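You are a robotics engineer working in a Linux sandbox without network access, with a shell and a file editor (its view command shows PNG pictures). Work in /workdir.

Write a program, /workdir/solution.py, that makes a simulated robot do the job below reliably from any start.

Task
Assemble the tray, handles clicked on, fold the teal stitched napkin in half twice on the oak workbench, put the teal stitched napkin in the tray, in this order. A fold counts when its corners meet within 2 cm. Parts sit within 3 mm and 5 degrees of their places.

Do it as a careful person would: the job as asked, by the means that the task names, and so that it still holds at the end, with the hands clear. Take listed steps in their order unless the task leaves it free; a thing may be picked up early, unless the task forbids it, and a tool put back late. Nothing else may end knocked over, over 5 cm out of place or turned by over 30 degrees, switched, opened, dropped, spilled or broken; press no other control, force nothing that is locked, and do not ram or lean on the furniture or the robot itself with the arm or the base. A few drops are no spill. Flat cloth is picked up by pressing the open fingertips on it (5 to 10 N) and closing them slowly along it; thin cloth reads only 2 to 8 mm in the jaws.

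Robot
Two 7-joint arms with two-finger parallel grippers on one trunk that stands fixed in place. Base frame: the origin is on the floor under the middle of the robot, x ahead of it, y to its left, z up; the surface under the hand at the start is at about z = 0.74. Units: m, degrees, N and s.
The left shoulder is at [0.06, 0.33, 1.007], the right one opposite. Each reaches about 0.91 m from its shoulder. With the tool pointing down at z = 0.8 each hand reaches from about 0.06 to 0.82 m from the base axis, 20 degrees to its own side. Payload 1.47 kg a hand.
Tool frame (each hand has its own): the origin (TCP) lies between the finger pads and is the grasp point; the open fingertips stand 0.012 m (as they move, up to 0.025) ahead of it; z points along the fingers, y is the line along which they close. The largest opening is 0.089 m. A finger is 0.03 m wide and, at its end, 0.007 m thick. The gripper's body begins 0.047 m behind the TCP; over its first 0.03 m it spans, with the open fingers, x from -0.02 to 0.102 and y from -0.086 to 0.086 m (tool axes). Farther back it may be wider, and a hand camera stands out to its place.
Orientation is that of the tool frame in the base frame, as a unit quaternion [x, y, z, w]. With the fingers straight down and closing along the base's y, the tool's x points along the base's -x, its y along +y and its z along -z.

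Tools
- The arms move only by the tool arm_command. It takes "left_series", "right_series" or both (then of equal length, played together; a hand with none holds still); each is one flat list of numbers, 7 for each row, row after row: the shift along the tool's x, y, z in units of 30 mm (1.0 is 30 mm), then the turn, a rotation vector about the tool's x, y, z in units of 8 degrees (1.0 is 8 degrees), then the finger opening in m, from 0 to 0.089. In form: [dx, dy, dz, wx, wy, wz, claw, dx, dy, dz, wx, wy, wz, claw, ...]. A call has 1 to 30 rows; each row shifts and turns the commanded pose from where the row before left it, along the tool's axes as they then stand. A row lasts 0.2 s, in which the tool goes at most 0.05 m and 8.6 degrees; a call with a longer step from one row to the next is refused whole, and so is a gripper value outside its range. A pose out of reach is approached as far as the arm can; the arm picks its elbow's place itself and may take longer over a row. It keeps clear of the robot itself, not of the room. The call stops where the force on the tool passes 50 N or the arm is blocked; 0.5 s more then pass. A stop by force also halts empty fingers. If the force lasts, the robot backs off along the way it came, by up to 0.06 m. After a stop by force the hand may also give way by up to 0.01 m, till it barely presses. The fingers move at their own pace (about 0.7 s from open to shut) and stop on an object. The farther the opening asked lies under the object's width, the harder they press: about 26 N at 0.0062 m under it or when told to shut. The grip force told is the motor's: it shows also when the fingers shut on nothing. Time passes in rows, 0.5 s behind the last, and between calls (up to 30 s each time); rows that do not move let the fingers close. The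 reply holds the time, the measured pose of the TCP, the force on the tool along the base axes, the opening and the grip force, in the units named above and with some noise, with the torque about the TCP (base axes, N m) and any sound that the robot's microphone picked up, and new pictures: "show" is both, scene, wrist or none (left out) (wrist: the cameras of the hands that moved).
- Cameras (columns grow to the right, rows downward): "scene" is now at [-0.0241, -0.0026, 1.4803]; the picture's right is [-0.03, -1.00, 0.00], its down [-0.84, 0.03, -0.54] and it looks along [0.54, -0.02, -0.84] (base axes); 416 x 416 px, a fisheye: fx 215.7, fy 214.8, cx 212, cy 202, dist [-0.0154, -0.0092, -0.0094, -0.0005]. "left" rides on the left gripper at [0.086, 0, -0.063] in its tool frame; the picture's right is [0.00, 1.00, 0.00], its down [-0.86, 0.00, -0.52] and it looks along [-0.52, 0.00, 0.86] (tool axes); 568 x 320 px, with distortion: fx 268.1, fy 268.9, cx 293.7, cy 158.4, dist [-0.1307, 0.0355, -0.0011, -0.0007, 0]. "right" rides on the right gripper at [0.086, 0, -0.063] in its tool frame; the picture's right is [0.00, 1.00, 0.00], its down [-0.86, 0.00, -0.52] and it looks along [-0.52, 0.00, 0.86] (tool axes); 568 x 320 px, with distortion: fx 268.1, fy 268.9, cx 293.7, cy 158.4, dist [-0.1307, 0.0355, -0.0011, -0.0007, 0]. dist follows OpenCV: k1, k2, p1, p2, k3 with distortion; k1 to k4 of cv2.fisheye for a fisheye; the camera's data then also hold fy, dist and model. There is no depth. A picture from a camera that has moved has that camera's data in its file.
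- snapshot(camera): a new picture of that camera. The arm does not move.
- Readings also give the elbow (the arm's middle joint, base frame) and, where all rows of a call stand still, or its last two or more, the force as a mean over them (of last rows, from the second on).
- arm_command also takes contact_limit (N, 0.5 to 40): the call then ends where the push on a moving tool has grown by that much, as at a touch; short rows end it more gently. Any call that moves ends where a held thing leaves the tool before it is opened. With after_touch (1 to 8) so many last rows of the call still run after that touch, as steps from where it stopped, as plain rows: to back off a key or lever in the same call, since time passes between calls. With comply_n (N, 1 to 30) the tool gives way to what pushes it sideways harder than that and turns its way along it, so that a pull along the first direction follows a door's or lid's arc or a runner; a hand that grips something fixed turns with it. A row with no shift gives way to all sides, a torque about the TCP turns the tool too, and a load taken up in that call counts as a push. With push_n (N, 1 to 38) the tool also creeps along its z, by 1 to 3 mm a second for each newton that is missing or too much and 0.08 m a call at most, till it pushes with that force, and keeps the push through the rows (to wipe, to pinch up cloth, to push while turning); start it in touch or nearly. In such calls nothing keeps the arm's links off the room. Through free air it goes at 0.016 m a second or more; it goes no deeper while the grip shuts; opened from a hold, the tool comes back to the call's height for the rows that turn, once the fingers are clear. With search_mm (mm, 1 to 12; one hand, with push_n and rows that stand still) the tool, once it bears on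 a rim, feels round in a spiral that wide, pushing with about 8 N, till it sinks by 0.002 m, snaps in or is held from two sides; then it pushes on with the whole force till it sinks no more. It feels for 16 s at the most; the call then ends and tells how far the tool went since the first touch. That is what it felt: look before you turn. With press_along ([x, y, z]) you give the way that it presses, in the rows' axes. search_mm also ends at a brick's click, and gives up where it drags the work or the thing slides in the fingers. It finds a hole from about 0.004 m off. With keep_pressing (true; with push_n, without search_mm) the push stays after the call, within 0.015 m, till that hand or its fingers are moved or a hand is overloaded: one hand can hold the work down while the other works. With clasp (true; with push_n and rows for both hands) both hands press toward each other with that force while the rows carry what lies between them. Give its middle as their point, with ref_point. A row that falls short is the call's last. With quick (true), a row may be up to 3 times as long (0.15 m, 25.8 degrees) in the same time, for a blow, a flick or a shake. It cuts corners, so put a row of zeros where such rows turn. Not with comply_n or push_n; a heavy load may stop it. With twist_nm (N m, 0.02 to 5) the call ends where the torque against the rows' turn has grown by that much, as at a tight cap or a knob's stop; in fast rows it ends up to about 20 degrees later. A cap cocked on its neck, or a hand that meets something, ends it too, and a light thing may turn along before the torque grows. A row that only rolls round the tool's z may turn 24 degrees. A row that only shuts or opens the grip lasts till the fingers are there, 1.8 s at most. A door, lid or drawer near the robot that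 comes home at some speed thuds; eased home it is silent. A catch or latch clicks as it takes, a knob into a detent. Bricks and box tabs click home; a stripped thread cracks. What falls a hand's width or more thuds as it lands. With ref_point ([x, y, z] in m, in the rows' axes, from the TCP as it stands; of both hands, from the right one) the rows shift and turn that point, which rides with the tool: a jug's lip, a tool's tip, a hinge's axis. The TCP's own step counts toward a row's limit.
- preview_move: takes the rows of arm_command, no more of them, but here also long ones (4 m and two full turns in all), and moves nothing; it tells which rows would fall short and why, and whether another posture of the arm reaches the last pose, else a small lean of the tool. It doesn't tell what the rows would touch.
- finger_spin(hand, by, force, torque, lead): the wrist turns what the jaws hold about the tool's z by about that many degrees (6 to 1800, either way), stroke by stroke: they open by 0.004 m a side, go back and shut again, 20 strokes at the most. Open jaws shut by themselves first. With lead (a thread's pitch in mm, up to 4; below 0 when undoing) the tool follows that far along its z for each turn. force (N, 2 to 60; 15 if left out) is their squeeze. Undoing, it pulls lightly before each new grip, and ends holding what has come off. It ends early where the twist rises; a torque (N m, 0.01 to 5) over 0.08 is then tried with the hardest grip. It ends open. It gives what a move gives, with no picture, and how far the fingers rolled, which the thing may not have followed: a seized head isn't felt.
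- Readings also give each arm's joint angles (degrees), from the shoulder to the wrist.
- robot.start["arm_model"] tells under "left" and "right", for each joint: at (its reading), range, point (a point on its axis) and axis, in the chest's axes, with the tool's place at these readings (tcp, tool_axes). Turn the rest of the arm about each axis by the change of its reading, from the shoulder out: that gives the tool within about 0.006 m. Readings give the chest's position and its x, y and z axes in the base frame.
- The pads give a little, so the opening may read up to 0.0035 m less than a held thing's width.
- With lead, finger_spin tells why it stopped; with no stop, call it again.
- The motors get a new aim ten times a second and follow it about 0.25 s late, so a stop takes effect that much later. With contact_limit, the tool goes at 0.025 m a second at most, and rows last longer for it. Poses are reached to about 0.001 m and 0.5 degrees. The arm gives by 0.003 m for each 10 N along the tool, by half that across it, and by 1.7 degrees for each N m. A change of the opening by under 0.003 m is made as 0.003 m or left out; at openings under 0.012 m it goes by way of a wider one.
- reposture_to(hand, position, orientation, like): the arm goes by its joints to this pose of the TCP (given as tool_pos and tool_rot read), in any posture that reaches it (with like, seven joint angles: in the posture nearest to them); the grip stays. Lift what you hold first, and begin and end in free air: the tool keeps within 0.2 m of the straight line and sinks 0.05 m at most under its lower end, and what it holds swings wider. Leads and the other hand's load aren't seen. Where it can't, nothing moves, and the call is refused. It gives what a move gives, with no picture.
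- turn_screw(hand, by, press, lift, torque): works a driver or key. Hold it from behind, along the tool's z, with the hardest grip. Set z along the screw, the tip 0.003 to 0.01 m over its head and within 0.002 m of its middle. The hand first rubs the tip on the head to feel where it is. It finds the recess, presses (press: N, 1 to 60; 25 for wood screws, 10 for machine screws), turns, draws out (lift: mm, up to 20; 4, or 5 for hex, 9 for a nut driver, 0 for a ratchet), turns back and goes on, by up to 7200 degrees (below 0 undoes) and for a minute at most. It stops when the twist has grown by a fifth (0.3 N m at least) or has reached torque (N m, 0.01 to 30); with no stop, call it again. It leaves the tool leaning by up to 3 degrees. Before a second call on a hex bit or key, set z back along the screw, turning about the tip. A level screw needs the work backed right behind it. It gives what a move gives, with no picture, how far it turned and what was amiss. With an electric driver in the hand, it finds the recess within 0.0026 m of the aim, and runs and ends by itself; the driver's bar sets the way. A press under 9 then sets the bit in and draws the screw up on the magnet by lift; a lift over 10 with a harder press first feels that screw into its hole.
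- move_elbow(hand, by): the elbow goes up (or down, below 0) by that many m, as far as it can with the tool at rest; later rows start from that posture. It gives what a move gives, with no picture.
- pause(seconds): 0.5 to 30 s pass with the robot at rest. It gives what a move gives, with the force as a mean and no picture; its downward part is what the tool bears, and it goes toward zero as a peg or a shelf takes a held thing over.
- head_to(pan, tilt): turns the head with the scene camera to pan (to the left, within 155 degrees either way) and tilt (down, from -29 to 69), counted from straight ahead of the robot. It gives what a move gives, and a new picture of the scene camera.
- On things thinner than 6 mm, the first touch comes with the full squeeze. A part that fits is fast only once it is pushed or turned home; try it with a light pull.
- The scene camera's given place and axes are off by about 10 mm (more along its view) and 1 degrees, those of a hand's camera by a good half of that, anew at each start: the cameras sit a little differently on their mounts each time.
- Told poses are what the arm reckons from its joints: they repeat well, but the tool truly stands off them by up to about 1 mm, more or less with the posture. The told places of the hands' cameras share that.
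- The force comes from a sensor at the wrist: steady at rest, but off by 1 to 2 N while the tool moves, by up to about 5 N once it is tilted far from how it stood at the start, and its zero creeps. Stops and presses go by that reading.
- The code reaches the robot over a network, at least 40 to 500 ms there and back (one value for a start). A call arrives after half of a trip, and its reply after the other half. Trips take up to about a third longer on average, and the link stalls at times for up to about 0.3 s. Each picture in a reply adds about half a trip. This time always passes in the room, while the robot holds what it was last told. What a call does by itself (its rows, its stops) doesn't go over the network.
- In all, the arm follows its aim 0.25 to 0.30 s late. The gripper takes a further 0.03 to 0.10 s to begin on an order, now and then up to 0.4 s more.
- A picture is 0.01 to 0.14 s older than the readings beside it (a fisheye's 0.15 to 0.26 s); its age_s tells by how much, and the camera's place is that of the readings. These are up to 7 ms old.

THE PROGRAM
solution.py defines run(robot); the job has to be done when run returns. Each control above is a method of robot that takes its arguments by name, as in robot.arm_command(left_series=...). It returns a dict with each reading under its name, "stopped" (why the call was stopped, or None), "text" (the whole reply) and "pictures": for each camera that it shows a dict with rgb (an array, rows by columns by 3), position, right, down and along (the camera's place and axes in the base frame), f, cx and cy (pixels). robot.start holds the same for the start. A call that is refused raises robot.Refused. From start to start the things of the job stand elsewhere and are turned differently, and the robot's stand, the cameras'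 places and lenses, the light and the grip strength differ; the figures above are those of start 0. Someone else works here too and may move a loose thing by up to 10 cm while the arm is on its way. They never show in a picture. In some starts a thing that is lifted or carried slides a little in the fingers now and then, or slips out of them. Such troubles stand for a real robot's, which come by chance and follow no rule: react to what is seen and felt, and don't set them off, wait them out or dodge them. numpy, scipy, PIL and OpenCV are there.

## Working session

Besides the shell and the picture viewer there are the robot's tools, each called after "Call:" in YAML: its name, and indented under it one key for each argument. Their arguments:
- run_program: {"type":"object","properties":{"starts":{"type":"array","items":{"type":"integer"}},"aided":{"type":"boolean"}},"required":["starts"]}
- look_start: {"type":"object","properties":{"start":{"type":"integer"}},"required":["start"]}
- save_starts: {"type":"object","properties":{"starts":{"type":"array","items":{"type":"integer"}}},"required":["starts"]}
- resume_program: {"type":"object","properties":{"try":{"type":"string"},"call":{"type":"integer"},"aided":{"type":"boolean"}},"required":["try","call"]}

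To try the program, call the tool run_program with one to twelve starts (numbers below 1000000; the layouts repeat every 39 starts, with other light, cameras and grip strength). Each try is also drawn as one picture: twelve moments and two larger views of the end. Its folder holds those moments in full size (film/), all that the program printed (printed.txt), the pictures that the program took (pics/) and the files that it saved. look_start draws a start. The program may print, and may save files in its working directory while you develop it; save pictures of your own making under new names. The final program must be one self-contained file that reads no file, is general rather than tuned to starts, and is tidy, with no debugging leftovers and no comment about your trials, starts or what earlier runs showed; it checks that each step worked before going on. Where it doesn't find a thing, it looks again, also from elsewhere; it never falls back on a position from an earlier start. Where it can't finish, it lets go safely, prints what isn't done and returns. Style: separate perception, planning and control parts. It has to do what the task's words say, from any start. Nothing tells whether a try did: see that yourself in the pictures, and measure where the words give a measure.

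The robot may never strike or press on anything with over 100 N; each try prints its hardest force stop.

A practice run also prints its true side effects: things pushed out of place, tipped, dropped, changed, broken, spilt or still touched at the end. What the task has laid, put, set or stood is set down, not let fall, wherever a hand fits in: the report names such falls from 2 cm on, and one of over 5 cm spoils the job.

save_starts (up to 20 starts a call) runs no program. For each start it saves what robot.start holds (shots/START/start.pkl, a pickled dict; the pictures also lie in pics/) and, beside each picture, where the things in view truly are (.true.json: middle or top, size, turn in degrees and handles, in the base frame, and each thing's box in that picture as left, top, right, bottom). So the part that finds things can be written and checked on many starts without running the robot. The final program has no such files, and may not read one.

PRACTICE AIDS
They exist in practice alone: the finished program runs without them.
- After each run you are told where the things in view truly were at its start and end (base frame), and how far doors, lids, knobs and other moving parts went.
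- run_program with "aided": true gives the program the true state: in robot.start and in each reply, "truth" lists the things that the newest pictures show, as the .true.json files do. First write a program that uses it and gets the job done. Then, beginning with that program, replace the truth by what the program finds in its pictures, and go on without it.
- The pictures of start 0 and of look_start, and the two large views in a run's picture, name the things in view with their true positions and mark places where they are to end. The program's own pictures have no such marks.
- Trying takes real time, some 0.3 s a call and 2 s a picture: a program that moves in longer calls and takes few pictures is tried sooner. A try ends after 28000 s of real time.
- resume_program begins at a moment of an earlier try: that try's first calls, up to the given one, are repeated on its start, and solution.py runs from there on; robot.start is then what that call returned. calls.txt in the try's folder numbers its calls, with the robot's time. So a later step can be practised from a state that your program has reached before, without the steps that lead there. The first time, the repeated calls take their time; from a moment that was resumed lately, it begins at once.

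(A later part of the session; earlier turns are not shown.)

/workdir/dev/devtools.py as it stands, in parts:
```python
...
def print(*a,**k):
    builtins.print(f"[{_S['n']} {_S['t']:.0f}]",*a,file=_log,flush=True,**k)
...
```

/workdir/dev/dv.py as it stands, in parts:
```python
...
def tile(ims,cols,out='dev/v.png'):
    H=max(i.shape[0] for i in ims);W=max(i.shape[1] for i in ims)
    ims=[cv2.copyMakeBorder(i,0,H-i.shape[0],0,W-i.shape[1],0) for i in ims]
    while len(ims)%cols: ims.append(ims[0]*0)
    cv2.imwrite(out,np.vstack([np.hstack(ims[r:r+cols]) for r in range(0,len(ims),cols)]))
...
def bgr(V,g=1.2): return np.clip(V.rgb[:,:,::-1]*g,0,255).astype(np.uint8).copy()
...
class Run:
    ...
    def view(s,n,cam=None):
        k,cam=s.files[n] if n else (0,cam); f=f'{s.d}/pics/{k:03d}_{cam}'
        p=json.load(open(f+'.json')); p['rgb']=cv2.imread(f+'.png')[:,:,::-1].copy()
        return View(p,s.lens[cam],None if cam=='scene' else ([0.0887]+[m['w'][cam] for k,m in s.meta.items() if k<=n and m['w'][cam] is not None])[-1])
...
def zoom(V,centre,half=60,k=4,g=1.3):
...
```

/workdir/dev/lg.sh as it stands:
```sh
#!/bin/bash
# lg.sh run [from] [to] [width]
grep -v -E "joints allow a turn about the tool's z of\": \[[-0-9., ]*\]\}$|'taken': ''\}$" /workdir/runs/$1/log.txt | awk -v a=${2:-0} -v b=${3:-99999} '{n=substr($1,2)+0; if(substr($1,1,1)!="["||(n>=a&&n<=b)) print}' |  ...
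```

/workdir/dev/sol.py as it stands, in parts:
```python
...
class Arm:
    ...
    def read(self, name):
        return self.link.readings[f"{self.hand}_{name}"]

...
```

```bash
cd /workdir && grep -E "is_home True|fit_standing" runs/057_start9/log.txt | head -8 | cut -c1-170; grep -E 'is_home True|fit_standing' runs/058_start11/log.txt | sed -n 12,24p | cut -c1-170
```

```text
[62 117] < fit_standing_side share 0.99 [637.6, -215.7, 746.1] yaw -0.2 tilt 0.0 err [-0.4, 0.3, 0.1] true yaw 0.0 tilt 0 (0.1s)
[79 143] < fit_standing_side share 1.00 [721.7, -22.3, 749.9] yaw 90.0 tilt 0.0 err [-0.3, 0.7, -0.1] true yaw 90.0 tilt 0 (0.1s)
[79 143] < is_home True plain side [1.9, -0.4, -0.0] yaw 0.1 tilt 0.0 (0.0s)
[83 149] < fit_standing_side share 0.99 [637.5, -307.5, 745.9] yaw -0.2 tilt 0.0 err [-0.5, 0.5, -0.1] true yaw 0.0 tilt 0 (0.1s)
[102 177] < fit_standing_side share 1.00 [554.8, -22.5, 750.0] yaw 89.7 tilt 0.0 err [-0.2, 0.5, 0.0] true yaw 90.0 tilt 0 (0.1s)
[102 177] < is_home True plain side [-1.6, -0.7, 0.0] yaw 179.8 tilt 0.0 (0.0s)
[106 184] < fit_standing_side share 0.93 [637.3, -169.4, 746.0] yaw -0.2 tilt 0.0 err [-0.7, 0.6, 0.0] true yaw 0.0 tilt 0 (0.1s)
[129 221] < fit_standing_side share 0.95 [638.4, 58.6, 750.0] yaw -0.1 tilt 0.0 err [-0.6, 0.6, 0.0] true yaw 0.0 tilt 0 (0.1s)
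[199 309] < is_home True plain side [-0.0, -0.3, -0.0] yaw -0.0 tilt 0.0 (0.0s)
[203 315] < fit_standing_side share 0.96 [637.5, -120.3, 746.6] yaw -0.1 tilt 0.0 err [-0.5, -0.3, 0.6] true yaw 0.0 tilt 0 (0.1s)
[212 330] < fit_standing_side share 1.00 [721.4, 26.7, 750.6] yaw 90.0 tilt 0.0 err [-0.6, -0.3, 0.6] true yaw 90.0 tilt 0 (0.1s)
[212 330] < is_home True plain side [2.0, -0.3, 0.0] yaw 0.0 tilt 0.0 (0.0s)
[216 333] < fit_standing_side share 1.00 [555.0, 27.0, 750.5] yaw -90.1 tilt 0.0 err [-0.0, 0.0, 0.5] true yaw 90.0 tilt 0 (0.1s)
[216 333] < is_home True plain side [-2.3, 0.1, -0.0] yaw -0.1 tilt 0.0 (0.0s)
[222 341] < fit_standing_side share 0.09 [635.4, 10.9, 725.7] yaw -3.3 tilt 3.8 err [-9.0, 97.9, -7.3] true yaw -1.0 tilt 76 (1.2s)
[247 374] < fit_standing_side share 0.82 [721.5, 19.0, 750.5] yaw 90.0 tilt 0.0 err [-0.5, -19.0, 0.5] true yaw 90.0 tilt 0 (0.1s)
[258 386] < fit_standing_side share 0.82 [721.5, 24.2, 750.5] yaw 90.0 tilt 0.0 err [-0.5, -18.8, 0.5] true yaw 90.0 tilt 0 (0.1s)
[258 386] < is_home True plain side [-0.6, -0.5, 0.0] yaw -0.0 tilt 0.0 (0.0s)
[262 390] < fit_standing_side share 0.81 [555.0, 18.4, 750.4] yaw -90.1 tilt 0.0 err [-0.0, -18.6, 0.4] true yaw 90.0 tilt 0 (0.1s)
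[274 406] < fit_standing_side share 0.84 [555.0, 24.8, 750.5] yaw -90.0 tilt 0.0 err [-0.0, -19.2, 0.5] true yaw 90.0 tilt 0 (0.1s)
[274 406] < is_home True plain side [-0.1, 0.2, -0.0] yaw -0.0 tilt 0.0 (0.0s)
```

```bash
cd /workdir && dev/lg.sh 057_start9 107 175 | cut -c1-175 | head -100
```

```text
[107 186] . r[637.7,-169.5,819.0] F[0.1,0.1,-0.2] w25.6 J[9,34,8,95,-6,51,19] 
[108 189] .{'contact_limit': 6} r[636.6,-169.8,782.4] F[0.0,-0.1,0.1] w25.6 J[9,38,7,96,-6,47,20] 
[109 191] . r[636.6,-169.8,782.6] F[1.7,-2.2,1.7] w6.0 J[9,38,7,96,-6,47,20] 
[110 194] . r[637.0,39.5,845.7] F[0.1,0.0,-0.2] w6.0 J[28,52,9,60,-8,68,36] 
[111 194] < fit_tray share 0.88 d [0.0,0.4,0.0] -0.12 err [0.5,1.2,0.1] true yaw -90.0 tilt 0 (0.1s)
[112 195] . r[630.1,38.9,846.6] F[0.4,0.1,-0.4] w6.0 J[28,50,9,63,-7,68,36] 
[113 198] .{'contact_limit': 3} r[630.5,39.0,820.4] F[0.3,0.0,0.6] w6.0 J[28,52,9,65,-8,64,37] stopped in row 11 (right hand): the force on the tool changed by as much as
[114 198] . r[630.1,39.0,828.0] F[0.3,0.0,-0.4] w6.0 J[28,51,9,65,-8,65,37] 
[114 198] < sound 0.4 (0.0s)
[115 200] . r[637.5,59.5,825.9] F[0.1,-0.1,-0.2] w6.0 J[30,57,9,55,-8,69,37] 
[115 200] > lower [-0.5,0.3,39.5] rot [-0.   -0.1   0.46]
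[116 203] .{'contact_limit': 5} r[638.6,59.6,801.7] F[-0.1,-0.1,0.1] w6.0 J[30,58,8,56,-8,66,37] stopped in row 12 (right hand): the force on the tool changed by as much 
[117 204] .{'push_n': 5} r[637.8,58.9,790.9] F[-0.2,-0.1,-0.2] w6.0 J[30,59,8,56,-8,65,37] 
[118 206] .{'contact_limit': 5} r[637.8,59.1,790.5] F[-0.4,-0.4,0.5] w6.0 J[30,59,8,56,-8,65,37] stopped in row 3 (right hand): the force on the tool changed by as much a
[119 207] .{'push_n': 8} r[638.3,59.6,790.1] F[-2.4,-2.0,8.3] w6.0 J[29,60,9,55,-8,66,37] 
[120 209] .{'push_n': 3} r[638.3,60.1,790.3] F[0.1,-1.3,2.7] w6.0 J[30,60,8,55,-8,66,37] 
[121 212] .{'push_n': 3} r[637.9,57.4,786.8] F[0.3,0.9,1.5] w6.0 J[29,59,8,57,-8,64,37] 
[121 212] < slide_in True [-0.  1.  0.] (0.0s)
[122 213] .{'contact_limit': 5} r[637.9,57.4,786.4] F[-0.1,0.4,1.0] w6.0 J[29,60,8,56,-8,65,37] stopped in row 2 (right hand): the force on the tool changed by as much as
[123 215] .{'push_n': 8} r[638.0,57.5,786.3] F[-1.5,-0.8,7.2] w6.0 J[29,59,8,57,-8,64,37] 
[123 215] < lower off [0.0,-1.7,-0.1] (0.0s)
[124 216] . r[638.0,57.4,786.2] F[0.1,-0.1,0.2] w26.0 J[29,59,8,57,-8,64,37] 
[125 217] . r[637.4,57.5,835.6] F[0.2,0.0,0.0] w26.0 J[30,56,9,55,-7,70,37] 
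[126 219] . r[597.7,0.1,905.0] F[0.1,-0.3,0.1] w88.8 J[32,24,2,102,-19,39,47] 
[128 221] . r[598.6,114.7,903.4] F[0.1,-0.1,0.3] w88.8 J[41,38,3,79,-21,50,55] 
[129 221] < fit_tray share 0.93 d [-0.2,-0.3,-0.0] -0.18 err [0.3,0.9,0.0] true yaw -90.0 tilt 0 (0.1s)
[129 221] < fit_standing_side share 0.95 [638.4,58.6,750.0] yaw -0.1 tilt 0.0 err [-0.6,0.6,0.0] true yaw 0.0 tilt 0 (0.1s)
[129 221] < is_home True notched side [0.2,0.2,-0.0] yaw -180.0 tilt 0.0 (0.0s)
[130 224] . r[597.0,-317.2,900.4] F[-0.1,-0.1,0.1] w88.8 J[5,6,-4,129,-1,25,2] 
[132 226] . r[596.5,-204.1,901.0] F[0.1,-0.3,0.2] w88.8 J[14,9,0,125,-11,28,23] 
[133 226] < fit_standing_side share 0.95 [637.2,-261.4,746.0] yaw -0.2 tilt 0.0 err [-0.8,0.6,0.0] true yaw 0.0 tilt 0 (0.1s)
[133 226] < is_home False notched side [-0.3,-154.2,-4.0] yaw 0.0 tilt 0.0 (0.0s)
[133 226] < plan_fitting notched side tip [0.0,0.0,12.2] lean 0 tilt 0 spare 104 roll -7 -21 goal [638.0,-107.1,786.7] (0.1s)
[134 228] . r[637.2,-262.1,817.0] F[0.2,-0.2,0.0] w25.6 J[6,31,1,100,0,49,7] 
[135 230] .{'contact_limit': 6} r[637.6,-260.6,783.7] F[0.1,-0.1,0.2] w25.6 J[6,34,0,101,0,44,7] 
[136 231] . r[637.4,-260.5,783.3] F[0.0,-0.3,0.1] w6.0 J[7,34,0,101,-1,44,8] 
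[137 233] . r[637.3,-87.7,848.2] F[0.0,-0.1,-0.3] w6.0 J[20,37,4,86,-2,57,24] 
[138 233] < fit_tray share 0.68 d [0.8,0.3,-0.1] -0.13 err [1.1,0.2,-0.0] true yaw -90.0 tilt 0 (0.4s)
[139 235] . r[631.7,-86.8,847.0] F[0.0,0.0,-0.4] w6.0 J[20,36,4,87,-2,57,24] 
[140 238] .{'contact_limit': 3} r[631.1,-87.0,821.1] F[0.0,-0.1,0.2] w6.0 J[21,38,3,88,-3,54,25] stopped in row 11 (right hand): the force on the tool changed by as much 
[141 239] . r[630.7,-87.2,828.4] F[0.2,-0.1,-0.4] w6.0 J[21,37,3,88,-3,54,25] 
[141 239] < sound 0.2 (0.0s)
[142 240] . r[638.9,-106.7,826.6] F[0.0,0.1,-0.2] w6.0 J[18,38,3,88,-2,55,22] 
[142 240] > lower [-0.1,0.2,39.5] rot [0.22 0.25 0.02]
[143 243] .{'contact_limit': 5} r[639.6,-105.8,804.2] F[-0.3,-0.2,0.7] w6.0 J[19,40,3,88,-2,52,23] stopped in row 11 (right hand): the force on the tool changed by as muc
[144 244] .{'push_n': 5} r[639.7,-105.9,804.1] F[-2.4,-0.8,5.1] w6.0 J[19,40,3,88,-2,52,22] 
[145 246] .{'push_n': 3} r[640.0,-105.8,804.1] F[-2.9,-0.7,2.8] w6.0 J[19,40,3,88,-2,52,22] 
[146 249] .{'push_n': 3} r[637.7,-107.0,803.7] F[0.7,-0.1,2.4] w6.0 J[19,39,3,89,-2,51,23] 
[147 253] .{'push_n': 3} r[640.2,-106.2,804.0] F[-5.6,-1.1,3.1] w6.0 J[19,40,3,88,-2,52,22] 
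[148 257] .{'push_n': 3} r[636.8,-106.4,803.8] F[3.5,-0.2,2.3] w6.0 J[19,39,3,90,-2,51,23] 
[149 260] .{'push_n': 3} r[638.4,-106.5,803.6] F[-0.8,-0.5,3.1] w6.0 J[19,39,3,89,-2,51,23] 
[149 260] < slide_in False [ 1. -0.  0.] (0.0s)
[149 260] < lower off [-0.6,0.4,16.5] (0.1s)
[150 261] . r[638.4,-106.6,825.5] F[0.2,-0.2,-0.4] w6.0 J[19,37,3,88,-2,54,22] 
[151 262] . r[640.2,-106.8,827.4] F[0.2,0.1,-0.3] w6.0 J[18,37,3,88,-2,54,22] 
[151 262] > lower [-0.0,0.1,40.3] rot [0.22 0.02 0.02]
[152 265] .{'contact_limit': 5} r[640.7,-106.8,803.8] F[0.0,-0.2,1.2] w6.0 J[18,40,3,88,-2,52,22] stopped in row 11 (right hand): the force on the tool changed by as much
[153 266] .{'push_n': 5} r[641.0,-106.8,803.7] F[-1.2,-0.9,4.9] w6.0 J[18,40,3,88,-2,52,22] 
[154 268] .{'push_n': 3} r[642.4,-106.4,803.9] F[-0.9,-0.5,2.7] w6.0 J[18,40,3,88,-2,52,22] 
[155 271] .{'push_n': 3} r[639.1,-106.4,803.8] F[0.9,-0.5,2.7] w6.0 J[19,39,3,89,-2,52,23] 
[156 275] .{'push_n': 3} r[642.5,-105.9,800.6] F[-7.3,-1.1,2.8] w6.0 J[19,41,3,87,-2,53,22] 
[156 275] < slide_in True [ 1. -0.  0.] (0.0s)
[157 276] .{'contact_limit': 5} r[642.5,-105.9,800.6] F[-4.4,-0.7,2.1] w6.0 J[19,41,3,87,-2,53,22] stopped in row 3 (right hand): the force on the tool changed by as much
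[158 278] .{'push_n': 5} r[642.6,-105.8,800.6] F[-7.6,-1.6,4.4] w6.0 J[19,41,3,86,-2,53,22] 
[159 280] .{'push_n': 3} r[644.0,-105.7,800.6] F[-7.0,-0.4,2.0] w6.0 J[18,41,3,86,-2,54,22] 
[160 282] .{'push_n': 3} r[643.7,-105.9,800.5] F[-3.0,0.5,2.4] w6.0 J[19,41,3,87,-2,53,22] 
[161 286] .{'push_n': 3} r[647.1,-105.8,800.6] F[-7.0,-0.1,2.6] w6.0 J[18,42,3,85,-2,54,22] 
[162 291] .{'push_n': 3} r[643.6,-107.5,800.8] F[2.6,0.4,2.6] w6.0 J[19,40,3,88,-3,52,23] 
[163 293] .{'push_n': 3} r[645.1,-107.1,800.6] F[-1.4,0.0,3.2] w6.0 J[19,41,3,87,-2,53,22] 
[163 293] < slide_in False [ 1. -0.  0.] (0.0s)
[163 293] < lower off [4.9,-0.2,13.5] (0.1s)
[164 295] . r[645.0,-106.6,826.0] F[0.1,-0.3,-0.3] w6.0 J[19,39,3,86,-2,56,22] 
[165 296] . r[638.1,-106.5,827.2] F[0.2,-0.2,-0.3] w6.0 J[19,37,3,89,-3,54,23] 
[165 296] > lower [0.3,0.4,40.1] rot [-0.12 -0.21  0.02]
[166 299] .{'contact_limit': 5} r[638.7,-106.5,804.1] F[-0.2,-0.2,1.4] w6.0 J[19,39,3,89,-3,52,23] stopped in row 11 (right hand): the force on the tool changed by as muc
[167 300] .{'push_n': 5} r[639.2,-106.4,803.9] F[-1.0,-0.9,5.1] w6.0 J[19,39,3,89,-3,52,23] 
[168 302] .{'push_n': 3} r[640.1,-106.3,803.8] F[-0.5,-0.4,2.7] w6.0 J[19,40,3,88,-3,52,23] 
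[169 305] .{'push_n': 3} r[637.3,-107.0,804.1] F[1.0,0.0,2.4] w6.0 J[19,39,3,89,-3,52,23] 
[170 308] .{'push_n': 3} r[642.8,-107.1,803.8] F[-0.7,0.0,2.6] w6.0 J[19,40,3,88,-3,52,23] 
[171 313] .{'push_n': 3} r[635.1,-107.0,803.9] F[1.2,0.0,2.4] w6.0 J[19,39,3,90,-3,51,23] 
[172 316] .{'push_n': 3} r[637.3,-107.2,803.9] F[-0.5,-0.1,1.0] w6.0 J[19,39,3,89,-3,52,23] 
[172 316] < slide_in False [ 1. -0.  0.] (0.0s)
[172 316] < lower off [-0.5,-0.3,16.8] (0.1s)
[173 317] . r[638.6,-107.0,826.8] F[0.0,-0.2,-0.4] w6.0 J[19,37,3,88,-2,54,23] 
[174 318] . r[638.4,-105.1,826.6] F[0.2,-0.3,-0.2] w6.0 J[19,37,3,88,-2,54,23] 
[175 319] . r[639.5,-106.0,827.7] F[0.2,-0.2,-0.3] w6.0 J[19,37,3,88,-2,54,23] 
[175 319] > lower [0.5,-0.3,40.6] rot [ 0.34 -0.1  -0.44]
```

```bash
cd /workdir && grep -v "  \. " runs/058_start17/log.txt | cut -c1-165 | awk -F'[][ ]' '$2>330' | head -48; ls runs/058_start17/ | head; ls runs/058_start17/film | tail -3
```

```text
[331 508] < fit_tray share 0.38 d [-12.9, -8.5, -0.0] -0.26 err [-0.2, -1.5, -0.0] true yaw -90.0 tilt 0 (3.8s)
[335 519] Mishap: the tray is not in sight.
[335 519] < plan_spot [390.0, -110.0, 740.0] (0.0s)
[343 534] < fit_standing_side share 0.96 [391.7, -111.8, 740.0] yaw -179.7 tilt 0.0 err [-0.3, -1.8, -0.0] true yaw 0.0 tilt 0 (0.1s)
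[343 534] < is_home False notched side [-249.5, -68.4, -10.0] yaw -179.6 tilt 0.0 (0.0s)
[343 534] < plan_fitting notched side tip [0.0, 0.0, 12.2] lean 0 tilt 0 spare 76 roll -33 -26 goal [641.4, -44.0, 786.7] (0.1s)
[348 542] < fit_tray share 0.23 d [-3.9, 5.4, 0.0] -0.47 err [0.7, 20.4, 0.0] true yaw -90.0 tilt 0 (0.4s)
[352 547] < fit_tray share 0.43 d [-4.6, -16.6, 0.0] -0.29 err [0.0, -1.6, 0.0] true yaw -90.0 tilt 0 (3.9s)
[360 563] < fit_tray share 0.41 d [-8.9, -12.4, -0.0] -0.37 err [-0.2, -1.4, -0.0] true yaw -90.0 tilt 0 (4.0s)
[365 577] Mishap: a notched side slipped out of the fingers.
[369 580] < fit_standing_side share 0.17 [635.2, -109.8, 747.1] yaw -153.5 tilt 2.4 err [25.4, 52.8, 10.1] true yaw 21.0 tilt 90 (1.4s)
[373 585] < fit_tray share 0.45 d [-12.8, -8.7, -0.1] -0.32 err [-0.2, -1.7, -0.1] true yaw -90.0 tilt 0 (3.7s)
[381 600] < fit_tray share 0.45 d [-8.8, -12.5, -0.0] -0.29 err [-0.2, -1.5, -0.0] true yaw -90.0 tilt 0 (4.1s)
[389 616] < fit_tray share 0.44 d [-13.2, -8.5, -0.1] -0.26 err [-0.6, -1.5, -0.1] true yaw -90.0 tilt 0 (3.9s)
[393 626] Mishap: the tray is not in sight.
[397 632] < fit_standing_side share 0.17 [639.1, -78.9, 739.5] yaw -152.3 tilt 0.8 err [30.4, 84.2, 2.5] true yaw 21.0 tilt 90 (1.5s)
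[401 636] < fit_tray share 0.46 d [-4.8, -16.6, 0.0] -0.34 err [-0.2, -1.6, 0.0] true yaw -90.0 tilt 0 (4.1s)
[409 654] < fit_tray share 0.44 d [-8.8, -12.6, 0.0] -0.30 err [-0.2, -1.6, 0.0] true yaw -90.0 tilt 0 (3.9s)
[417 670] < fit_tray share 0.44 d [-12.8, -8.6, -0.1] -0.30 err [-0.2, -1.6, -0.1] true yaw -90.0 tilt 0 (4.4s)
[421 681] Mishap: the tray is not in sight.
[427 690] < fit_standing_side share 0.15 [645.0, -77.1, 738.3] yaw -151.2 tilt 1.6 err [35.5, 85.7, 1.3] true yaw 21.0 tilt 90 (1.6s)
[431 695] < fit_tray share 0.44 d [-4.9, -16.4, 0.0] -0.30 err [-0.3, -1.4, 0.0] true yaw -90.0 tilt 0 (4.4s)
[439 712] < fit_tray share 0.45 d [-8.9, -12.4, 0.0] -0.33 err [-0.2, -1.4, 0.0] true yaw -90.0 tilt 0 (4.0s)
[447 729] < fit_tray share 0.45 d [-16.9, -8.2, -0.1] -0.33 err [-0.2, -1.2, -0.1] true yaw -90.0 tilt 0 (4.0s)
[451 740] Mishap: the tray is not in sight.
[455 745] < fit_standing_side share 0.16 [644.1, -77.9, 735.8] yaw -151.9 tilt 0.6 err [35.3, 85.2, -1.2] true yaw 21.0 tilt 90 (1.5s)
[459 750] < fit_tray share 0.44 d [-4.8, -16.5, 0.0] -0.29 err [-0.2, -1.5, 0.0] true yaw -90.0 tilt 0 (4.2s)
[467 767] < fit_tray share 0.44 d [-8.9, -12.6, -0.0] -0.26 err [-0.3, -1.6, -0.0] true yaw -90.0 tilt 0 (4.1s)
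[475 783] < fit_tray share 0.45 d [-12.9, -8.5, -0.0] -0.29 err [-0.3, -1.5, -0.0] true yaw -90.0 tilt 0 (4.2s)
[479 794] Mishap: the tray is not in sight.
[483 799] < fit_standing_side share 0.16 [638.2, -78.8, 738.0] yaw -149.9 tilt 1.7 err [28.7, 83.9, 1.0] true yaw 21.0 tilt 90 (1.4s)
[487 804] < fit_tray share 0.45 d [-4.7, -16.5, 0.0] -0.33 err [-0.1, -1.5, 0.0] true yaw -90.0 tilt 0 (3.6s)
[497 822] < fit_tray share 0.45 d [-8.8, -12.5, 0.0] -0.31 err [-0.2, -1.5, 0.0] true yaw -90.0 tilt 0 (3.5s)
[505 839] < fit_tray share 0.45 d [-16.9, -8.5, -0.1] -0.30 err [-0.3, -1.5, -0.1] true yaw -90.0 tilt 0 (3.6s)
[509 849] Mishap: the tray is not in sight.
[513 854] < fit_standing_side share 0.18 [639.1, -79.1, 740.3] yaw -152.1 tilt 1.6 err [30.7, 84.1, 3.3] true yaw 21.0 tilt 90 (1.4s)
[517 859] < fit_tray share 0.45 d [-4.7, -16.6, 0.0] -0.28 err [-0.1, -1.6, 0.0] true yaw -90.0 tilt 0 (4.1s)
[525 876] < fit_tray share 0.45 d [-8.9, -12.5, 0.0] -0.30 err [-0.3, -1.5, 0.0] true yaw -90.0 tilt 0 (3.9s)
[533 892] < fit_tray share 0.45 d [-16.9, -8.4, -0.0] -0.33 err [-0.3, -1.4, -0.0] true yaw -90.0 tilt 0 (4.2s)
[537 903] Mishap: the tray is not in sight.
[537 903] Stopped the tray is not in sight
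[537 903] END
calls.txt
film
film.png
log.txt
meta.jsonl
pics
printed.txt
solution.py
state_s173.pkl
state_s264.pkl
09_848s.png
10_885s.png
11_903s.png
```

```bash
cd /workdir && grep -v "  \. " runs/058_start17/log.txt | cut -c1-150 | awk -F'[][ ]' '$2>235 && $2<331' | head -32; cat > dev/t1.py <<'E'
exec(open('/workdir/dev/dv.py').read())
r=Run('058_start17'); ims=[]
for n in (290,321,323,371):
    k=min((p for p,c in r.pics if c=='right'),key=lambda p:abs(p-n)); V=r.view(k); ims.append(bgr(V)); print(k)
tile(ims,2)
E
python3 dev/t1.py
```

```text
[241 372] < slide_in False [ 0. -1.  0.] (0.0s)
[241 372] < lower off [-0.5, -0.7, 3.7] (0.1s)
[247 378] < fit_tray share 0.93 d [-0.9, -0.8, 0.0] 0.05 err [-0.3, -0.8, 0.1] true yaw -90.0 tilt 0 (0.1s)
[247 378] < fit_standing_side share 0.92 [636.6, 106.3, 750.1] yaw -180.0 tilt 0.0 err [-0.4, -0.7, 0.1] true yaw 0.0 tilt 0 (0.1s)
[247 378] < is_home True notched side [0.0, -0.1, 0.0] yaw -0.0 tilt 0.0 (0.0s)
[251 383] < fit_standing_side share 0.95 [638.0, -213.7, 746.1] yaw 0.1 tilt 0.0 err [0.0, -0.7, 0.1] true yaw 0.0 tilt 0 (0.1s)
[251 383] < is_home False notched side [1.1, -154.0, -4.1] yaw 0.1 tilt 0.0 (0.0s)
[251 383] < plan_fitting notched side tip [0.0, 0.0, 12.2] lean 0 tilt 0 spare 87 roll -11 -25 goal [636.8, -59.7, 786.8] (0.1s)
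[254 388] DROP notched side 7 9
[256 392] Mishap: a notched side slipped out of the fingers.
[260 395] < fit_tray share 0.79 d [0.1, -0.6, -0.2] 0.01 err [-0.2, -1.4, -0.1] true yaw -90.0 tilt 0 (0.1s)
[260 395] < fit_standing_side share 0.58 [630.9, -42.1, 739.9] yaw 0.6 tilt 2.0 err [-6.9, -9.1, -27.1] true yaw 0.0 tilt 0 (1.5s)
[264 401] < fit_tray share 0.79 d [0.0, 0.1, -0.1] 0.02 err [-0.2, -1.3, -0.2] true yaw -90.0 tilt 0 (0.1s)
[270 408] < find_side score 0.75 [635.7, -34.6, 764.7] yaw 179.8 tilt 2.1 err [-0.8, -1.0, -2.4] true yaw 0.0 tilt 0 (0.7s)
[276 414] < find_side score 0.75 [636.2, -34.7, 766.1] yaw -179.9 tilt 1.4 err [-0.4, -1.4, -0.9] true yaw 0.0 tilt 0 (0.7s)
[280 419] < fit_tray share 0.83 d [-0.2, 0.1, -0.0] 0.01 err [-0.4, -1.2, -0.2] true yaw -90.0 tilt 0 (0.1s)
[280 419] < fit_standing_side share 0.98 [636.6, -33.9, 766.5] yaw -179.9 tilt 0.0 err [-0.4, -0.9, -0.5] true yaw 0.0 tilt 0 (0.1s)
[280 419] < is_home False notched side [-0.0, 26.3, 16.6] yaw -180.0 tilt 0.1 (0.0s)
[280 419] < plan_fitting notched side tip [0.0, 0.0, 12.2] lean 0 tilt 0 spare 87 roll -27 -25 goal [636.7, -60.2, 786.5] (0.0s)
[285 426] < fit_tray share 0.71 d [0.2, 0.3, -0.1] -0.04 err [-0.2, -0.9, -0.3] true yaw -90.0 tilt 0 (0.4s)
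[288 431] < sound -0.3 (0.0s)
[291 435] > lower [-0.4, 0.4, 39.8] rot [ 0.05 -0.1   0.27]
[300 458] < slide_in False [ 0. -1.  0.] (0.0s)
[300 458] < lower off [0.5, 1.5, 8.4] (0.0s)
[306 464] < fit_tray share 0.83 d [0.8, -0.1, -0.1] -0.14 err [0.6, -1.0, -0.4] true yaw -90.0 tilt 0 (0.1s)
[306 464] < fit_standing_side share 0.98 [635.9, -59.7, 758.5] yaw 179.7 tilt 5.4 err [-0.1, -0.7, -0.6] true yaw 0.0 tilt 5 (0.1s)
[306 464] < is_home False notched side [-1.5, 0.2, 8.8] yaw 179.8 tilt 5.4 (0.0s)
[306 464] < plan_fitting notched side tip [0.0, 0.0, 12.2] lean 0 tilt 0 spare 86 roll -24 -25 goal [637.4, -60.0, 786.4] (0.1s)
[311 471] < fit_tray share 0.40 d [-0.3, -0.2, -0.0] -0.37 err [0.4, -1.2, -0.4] true yaw -90.0 tilt 0 (0.4s)
[315 477] < fit_tray share 0.48 d [-1.0, -0.7, 0.1] -0.30 err [-0.4, -1.7, -0.3] true yaw -90.0 tilt 0 (4.5s)
[323 493] < fit_tray share 0.40 d [-8.7, -12.6, -0.0] -0.21 err [-0.1, -1.6, -0.0] true yaw -90.0 tilt 0 (3.9s)
285
321
323
371
```

View /workdir/dev/v.png

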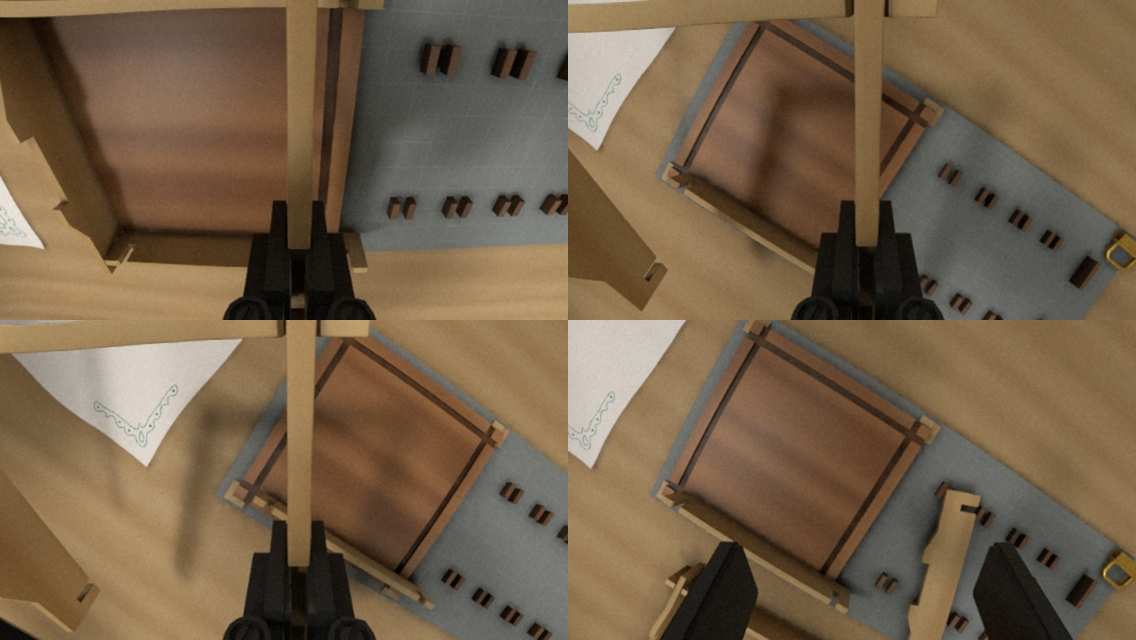

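```bash
cd /workdir && cat > dev/t3.py <<'E'
import re,glob,collections
rows=[]
for d in sorted(glob.glob('runs/0[3-5]*_start*')):
    try: L=open(d+'/log.txt').read().replace(', ',',').split('\n')
    except: continue
    kind=None;cur=None;first=False
    for l in L:
        if '< plan_fitting' in l: kind=l.split('plan_fitting')[1].split()[0]
        if '< sound' in l: first=True
        if '> lower' in l and kind=='notched':
            o=eval(re.search(r'> lower (\[.*?\])',l).group(1)); z0=lastz-o[2]; cur=[]; rot=re.search(r'rot \[(.*?)\]',l).group(1).split()
        m=re.search(r'\.\s*arm_c(.*?) r\[(.*?)\] F\[(.*?)\]',l)
        if m:
            p=eval(m.group(2)); lastz=p[2]
            if cur is not None:
                t='c' if 'contact' in m.group(1) else 'p'+re.search(r"push_n': (\d+)",m.group(1)).group(1) if 'push_n' in m.group(1) else 'm'
                cur.append(f"{t}:{p[2]-z0:.0f}")
        if '< lower' in l and cur is not None:
            if first: rows.append((d[5:],o[:2],rot[2],cur))
            cur=None; first=False
print(len(rows))
direct=[r for r in rows if int(r[3][0][2:])<9]; print('direct',len(direct))
for r in rows:
    if r not in direct: print(r[0],r[1],r[2],' '.join(r[3][:9]))
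E
python3 dev/t3.py
```

```text
55
direct 32
038_start0 [-0.2, 0.3] 0.26 c:17 p5:16
038_start1 [0.3, -0.0] -0.06 c:9 p5:9
038_start1 [-0.2, 0.4] -0.09 c:15 p5:9 c:3 p8:3 p3:3 p3:2 p3:-1 c:-1 p8:-1
038_start26 [-0.1, 0.3] 0.16 c:16 p5:11 c:0 p8:-0
038_start9 [-0.5, 0.4] 0.35 c:17 p5:17
038_start9 [-0.0, 0.5] -0.08 c:17 p5:16
057_start12 [0.4, 0.5] 0.2 c:16 p5:13 c:-0 p8:-0
057_start30 [0.5, -0.4] -0.23 c:16 p5:16 p3:17 p3:16 p3:15
057_start30 [-0.3, -0.0] -0.18 c:10 p5:10 p3:10 p3:10 p3:10
057_start9 [-0.5, 0.3] 0.46 c:15 p5:4 c:4 p8:4 p3:4 p3:0 c:0 p8:-0
057_start9 [-0.1, 0.2] 0.02 c:17 p5:17 p3:17 p3:17 p3:17 p3:17 p3:16
058_start11 [0.1, 0.4] 0. c:17 p5:17 p3:17 p3:17 p3:17
058_start11 [0.2, -0.3] -0.05 c:17 p5:17 p3:17 p3:17 p3:17
058_start11 [-0.0, -0.3] 0.21 c:17 p5:17 p3:17 p3:17 p3:17
058_start11 [-0.1, 0.4] 0.39 c:17 p5:17 p3:17 p3:17 p3:17
058_start11 [0.4, -0.3] -0.1 c:17 p5:17 p3:17 p3:17 p3:17
058_start11 [-0.0, 0.3] 0.52 c:17 p5:17 p3:17 p3:17 p3:17
058_start11 [0.5, 0.2] 0.35 c:18 p5:17 p3:17 p3:17 p3:17
058_start11 [0.2, -0.3] 0.2 c:17 p5:17 p3:17 p3:17 p3:17
058_start12 [0.2, 0.2] -0.2 c:14 p5:14 p3:14 p3:14 p3:14 p3:6 c:-2 p8:-3
058_start17 [0.1, 0.4] -0.36 c:20 p5:19 p3:20 p3:19 p3:19
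058_start17 [-0.4, 0.4] 0.27 c:16 p5:14 c:9 p8:8 p3:9 p3:8 p3:8 p3:8 p3:8
058_start27 [-0.1, -0.4] -0.19 c:16 p5:14 p3:15 p3:15 p3:15
```

```bash
cd /workdir && grep -nE "passed|50 N|blocked|REFUSED" runs/058_start*/log.txt | cut -c1-250 | awk -F: '{c[$1]++; if(c[$1]<3) print}' | head; echo; grep -E "Mishap|find_side|plan_loose|plan_drag|DROP|Stopped" runs/058_start4/log.txt | cut -c1-170 | tail -32
```

```text
runs/058_start3/log.txt:192:[206 327] REFUSED reposture_to it found no way there; nothing moved
runs/058_start3/log.txt:207:[222 346] REFUSED reposture_to it found no way there; nothing moved
runs/058_start4/log.txt:348:[328 537]   . arm_c  r[587.5,-186.1,784.9] F[-0.4,0.0,1.5] w0.0 J[-6,29,18,113,7,36,4] stopped in row 1 (right hand): the force on the tool passed its limit at 50 N (the reading
runs/058_start4/log.txt:349:[328 537] ODD {'stops so far': '1, the hardest at 50 N'} {}

[306 506] < find_side score 1.16 [586.0, -204.5, 752.5] yaw 179.7 tilt 78.8 err [0.1, 0.1, 0.6] true yaw -1.0 tilt 70 (0.7s)
[306 506] < plan_loose_grasp True w 34.0 op 54.0 tip [0.0, -1.8, 17.0] z [ 0. -1.  0.] roll -10 (0.4s)
[309 512] Mishap: stopped in row 1 (right hand): the held thing left the tool; the commanded pose is now the measured one.
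[319 524] < find_side score 1.14 [587.2, -204.5, 752.6] yaw -179.9 tilt 79.9 err [0.2, 0.2, 0.3] true yaw 0.0 tilt 69 (0.8s)
[325 531] < find_side score 1.16 [586.8, -204.0, 752.4] yaw -179.9 tilt 76.6 err [-0.2, 0.4, 1.3] true yaw 0.0 tilt 69 (0.8s)
[325 531] < plan_loose_grasp True w 34.0 op 54.0 tip [-0.0, -1.8, 17.0] z [-0. -1.  0.] roll -9 (0.5s)
[328 537] Mishap: stopped in row 1 (right hand): the force on the tool passed its limit at 50 N (the readings are from after the stop); the commanded pose is now the meas
[338 549] < find_side score 1.15 [588.3, -205.3, 753.2] yaw 179.5 tilt 79.6 err [-0.5, 0.4, 1.0] true yaw 0.0 tilt 70 (0.7s)
[344 555] < find_side score 1.17 [587.9, -205.3, 751.8] yaw 179.4 tilt 77.6 err [-0.9, 0.2, 0.3] true yaw 0.0 tilt 70 (0.7s)
[344 555] < plan_loose_grasp True w 34.0 op 54.0 tip [0.0, -1.8, 17.0] z [ 0. -1.  0.] roll -9 (0.4s)
[347 562] Mishap: stopped in row 1 (right hand): the held thing left the tool; the commanded pose is now the measured one.
[357 573] < find_side score 1.13 [590.1, -206.8, 751.9] yaw -179.8 tilt 74.1 err [-0.0, 0.4, 1.7] true yaw 0.0 tilt 70 (0.7s)
[365 583] < find_side score 1.15 [590.5, -206.9, 751.6] yaw -179.6 tilt 76.9 err [0.4, 0.5, 0.4] true yaw 0.0 tilt 70 (0.7s)
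[365 583] < plan_loose_grasp True w 34.0 op 54.0 tip [-0.0, -1.8, 17.0] z [-0. -1.  0.] roll -8 (0.4s)
[370 592] Mishap: the fingers missed a notched side.
[380 603] < find_side score 1.14 [591.2, -203.5, 752.6] yaw -179.9 tilt 73.3 err [-0.9, 0.6, 1.6] true yaw 0.0 tilt 67 (0.7s)
[386 610] < find_side score 1.17 [591.8, -203.8, 751.0] yaw -179.7 tilt 73.9 err [-0.4, 0.4, -0.1] true yaw 0.0 tilt 67 (0.7s)
[386 610] < plan_loose_grasp True w 34.0 op 54.0 tip [0.0, -0.6, 17.0] z [ 0.02 -1.    0.  ] roll -7 (0.4s)
[391 618] Mishap: the fingers missed a notched side.
[401 630] < find_side score 1.12 [592.0, -205.2, 752.7] yaw 177.8 tilt 75.7 err [-0.1, 0.1, 1.9] true yaw -2.0 tilt 71 (0.7s)
[407 637] < find_side score 1.15 [592.1, -205.3, 753.5] yaw 178.1 tilt 76.5 err [-0.2, 0.1, 2.4] true yaw -2.0 tilt 71 (0.7s)
[407 637] < plan_loose_grasp True w 34.0 op 54.0 tip [-0.0, -1.8, 17.0] z [-0.01 -1.    0.  ] roll -10 (0.4s)
[410 643] Mishap: stopped in row 1 (right hand): the held thing left the tool; the commanded pose is now the measured one.
[420 655] < find_side score 1.10 [594.4, -205.6, 753.1] yaw 179.4 tilt 79.0 err [-0.4, -0.0, 1.1] true yaw 0.0 tilt 69 (0.7s)
[428 664] < find_side score 1.12 [593.7, -205.6, 752.4] yaw 179.5 tilt 76.0 err [-1.1, -0.2, 1.5] true yaw 0.0 tilt 69 (0.7s)
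[428 664] < plan_loose_grasp True w 34.0 op 54.0 tip [0.0, -1.8, 17.0] z [ 0. -1.  0.] roll -9 (0.4s)
[433 674] Mishap: the fingers missed a notched side.
[443 685] < find_side score 1.08 [596.1, -206.2, 752.9] yaw 179.0 tilt 78.9 err [0.5, 0.4, 0.9] true yaw -1.0 tilt 70 (0.6s)
[449 692] < find_side score 1.11 [595.9, -206.3, 752.0] yaw 179.1 tilt 75.6 err [0.3, 0.1, 1.2] true yaw -1.0 tilt 70 (0.7s)
[449 692] < plan_loose_grasp True w 34.0 op 54.0 tip [-0.0, -1.8, 17.0] z [-0.01 -1.    0.  ] roll -9 (0.4s)
[465 724] Mishap: the arm fell short of a pose.
[465 724] Stopped the arm fell short of a pose
```

```bash
cd /workdir && dev/lg.sh 058_start4 326 329 | cut -c1-200; dev/lg.sh 058_start4 450 465 | cut -c1-150; dev/lg.sh 058_start3 200 207 | cut -c1-170; cat > dev/t1.py <<'E'
exec(open('/workdir/dev/dv.py').read())
r=Run('058_start4'); ims=[]
for n in (321,323,325):
    V=r.view(n); im,dr=zoom(V,np.array([.587,-.187,.757]),half=110,k=2); ims.append(im)
tile(ims,3)
E
python3 dev/t1.py
```

```text
[326 534] . r[586.7,-201.2,812.8] F[-0.4,0.6,0.1] w54.0 J[-8,25,19,113,8,41,3] 
[327 536] .{'contact_limit': 6} r[587.1,-192.6,778.8] F[-0.2,0.1,0.3] w54.0 J[-6,30,18,114,7,36,4] 
[328 537] . r[587.5,-186.1,784.9] F[-0.4,0.0,1.5] w0.0 J[-6,29,18,113,7,36,4] stopped in row 1 (right hand): the force on the tool passed its limit at 50 N (the reading
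[328 537] ODD {'stops so far': '1,the hardest at 50 N'} {}
[328 537] Mishap: stopped in row 1 (right hand): the force on the tool passed its limit at 50 N (the readings are from after the stop); the commanded pose is now the meas
[329 540] . r[578.8,-110.4,920.7] F[-0.4,0.2,0.1] w88.7 J[-3,8,25,126,1,22,-10] 
[329 540] ODD {'stops so far': '1,the hardest at 50 N'} {}
[450 695] . r[595.3,-204.9,811.7] F[-0.5,0.5,0.0] w53.6 J[-5,26,15,112,11,41,1] 
[450 695] ODD {'stops so far': '1,the hardest at 50 N'} {}
[451 697] .{'contact_limit': 6} r[596.1,-194.9,778.3] F[-0.5,0.4,0.0] w53.6 J[-4,31,15,111,11,37,2] 
[451 697] ODD {'stops so far': '1,the hardest at 50 N'} {'contact_limit': 6}
[452 698] . r[596.3,-195.4,778.2] F[-0.5,0.5,0.0] w34.0 J[-4,31,15,111,11,37,1] 
[452 698] ODD {'stops so far': '1,the hardest at 50 N'} {}
[452 698] < plan_spot [360.0,-200.0,740.5] (0.0s)
[453 701] . r[359.6,-200.0,828.7] F[-0.3,0.6,0.4] w34.0 J[-19,-10,22,158,64,51,-48] 
[453 701] ODD {'stops so far': '1,the hardest at 50 N'} {}
[454 702] . l[481.1,518.2,984.2] F[0.4,0.1,-0.5] w26.0 J[110,3,-134,116,2,66,-26] 
[454 702] ODD {'stops so far': '1,the hardest at 50 N'} {}
[455 706]   . repos {'hand': 'left','position': [0.4811,0.5182,0.9844]} l[481.2,518.1,984.1] F[0.5,0.2,-0.5] w26.0 J[-8,-2,-16,116,-1,66,0] 
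[455 706] ODD {'stops so far': '1,the hardest at 50 N'} {'hand': 'left','position': [0.4811,0.5182,0.9844]}
[456 713] . l[304.3,-45.9,872.5] F[-2.5,0.3,-0.3] w26.0 J[132,-37,-87,159,7,-8,-140] 
[456 713] ODD {'stops so far': '1,the hardest at 50 N'} {}
[457 714] . l[292.6,-84.0,865.5] F[-2.5,0.7,-0.2] w26.0 J[147,-39,-97,156,2,-17,-147] 
[457 714] ODD {'stops so far': '1,the hardest at 50 N'} {}
[458 716] . l[289.3,-122.5,864.4] F[-2.3,0.6,-0.3] w26.0 J[159,-39,-103,150,5,-18,-145] 
[458 716] ODD {'stops so far': '1,the hardest at 50 N'} {}
[459 716] . l[290.3,-138.6,851.2] F[-2.2,0.7,-0.3] w26.0 J[166,-40,-109,148,5,-20,-146] 
[459 716] ODD {'stops so far': '1,the hardest at 50 N'} {}
[460 719] .{'contact_limit': 6} l[289.1,-168.6,825.8] F[-2.4,0.5,-0.4] w26.0 J[176,-50,-110,141,24,-24,-166] 
[460 719] ODD {'stops so far': '1,the hardest at 50 N'} {'contact_limit': 6}
[461 720] . l[289.5,-168.0,824.9] F[-2.4,0.4,-0.3] w6.5 J[176,-48,-110,140,25,-23,-166] 
[461 720] ODD {'stops so far': '1,the hardest at 50 N'} {}
[462 721] . r[359.7,-200.2,828.7] F[-0.2,0.6,0.4] w53.6 J[-19,-10,21,158,64,51,-48] 
[462 721] ODD {'stops so far': '1,the hardest at 50 N'} {}
[463 723] . r[358.6,-360.7,908.2] F[-0.4,0.9,0.5] w53.6 J[-34,-14,3,146,36,75,-49] 
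[463 723] ODD {'stops so far': '1,the hardest at 50 N'} {}
[463 723] < plan_spot [360.0,-200.0,740.5] (0.0s)
[464 724] . l[289.6,-168.2,825.8] F[-2.4,0.4,-0.4] w6.1 J[175,-51,-107,139,35,-24,-176] 
[464 724] ODD {'left hand out of reach,approached as far as the arm can': 'row 1 (row 1: joint 1,7 at its end (1 is at the shoulder); short by 0.005 m
[465 724] . l[288.7,-167.2,824.9] F[-2.4,0.5,-0.4] w6.1 J[175,-51,-107,139,35,-24,-176] 
[465 724] ODD {'left hand out of reach,approached as far as the arm can': 'row 1 (row 1: joint 1,7 at its end (1 is at the shoulder); short by 0.006 m
[465 724] Mishap: the arm fell short of a pose.
[465 724] Stopped the arm fell short of a pose
[465 724] END
[201 324] . r[180.1,173.8,999.4] F[0.1,0.1,0.0] w88.7 J[58,-10,20,134,-7,25,18] 
[203 325] . r[208.3,189.2,1001.1] F[0.2,0.0,-0.2] w88.7 J[57,-4,18,125,-5,34,12] 
[203 325] ODD {'right hand out of reach,approached as far as the arm can': 'row 1 (row 1: the arm would meet the other arm; short by 0.009 m and 2.0 degrees)'} {}
[204 326] . r[208.3,188.8,1001.0] F[0.2,-0.2,-0.3] w88.7 J[57,-4,18,125,-5,34,12] 
[204 326] ODD {'right hand out of reach,approached as far as the arm can': 'row 1 (row 1: the arm would meet the other arm; short by 0.044 m and 7.0 degrees)'} {}
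[205 327] . r[208.3,188.9,1001.0] F[0.1,-0.1,-0.2] w88.7 J[57,-4,18,125,-5,34,12] 
[206 327] REFUSED reposture_to it found no way there; nothing moved
[206 327] Mishap: reposture_to was refused: it found no way there; nothing moved.
[207 329] . r[362.7,165.5,896.1] F[0.3,-0.1,0.1] w88.7 J[44,16,13,116,15,33,-46] 
```

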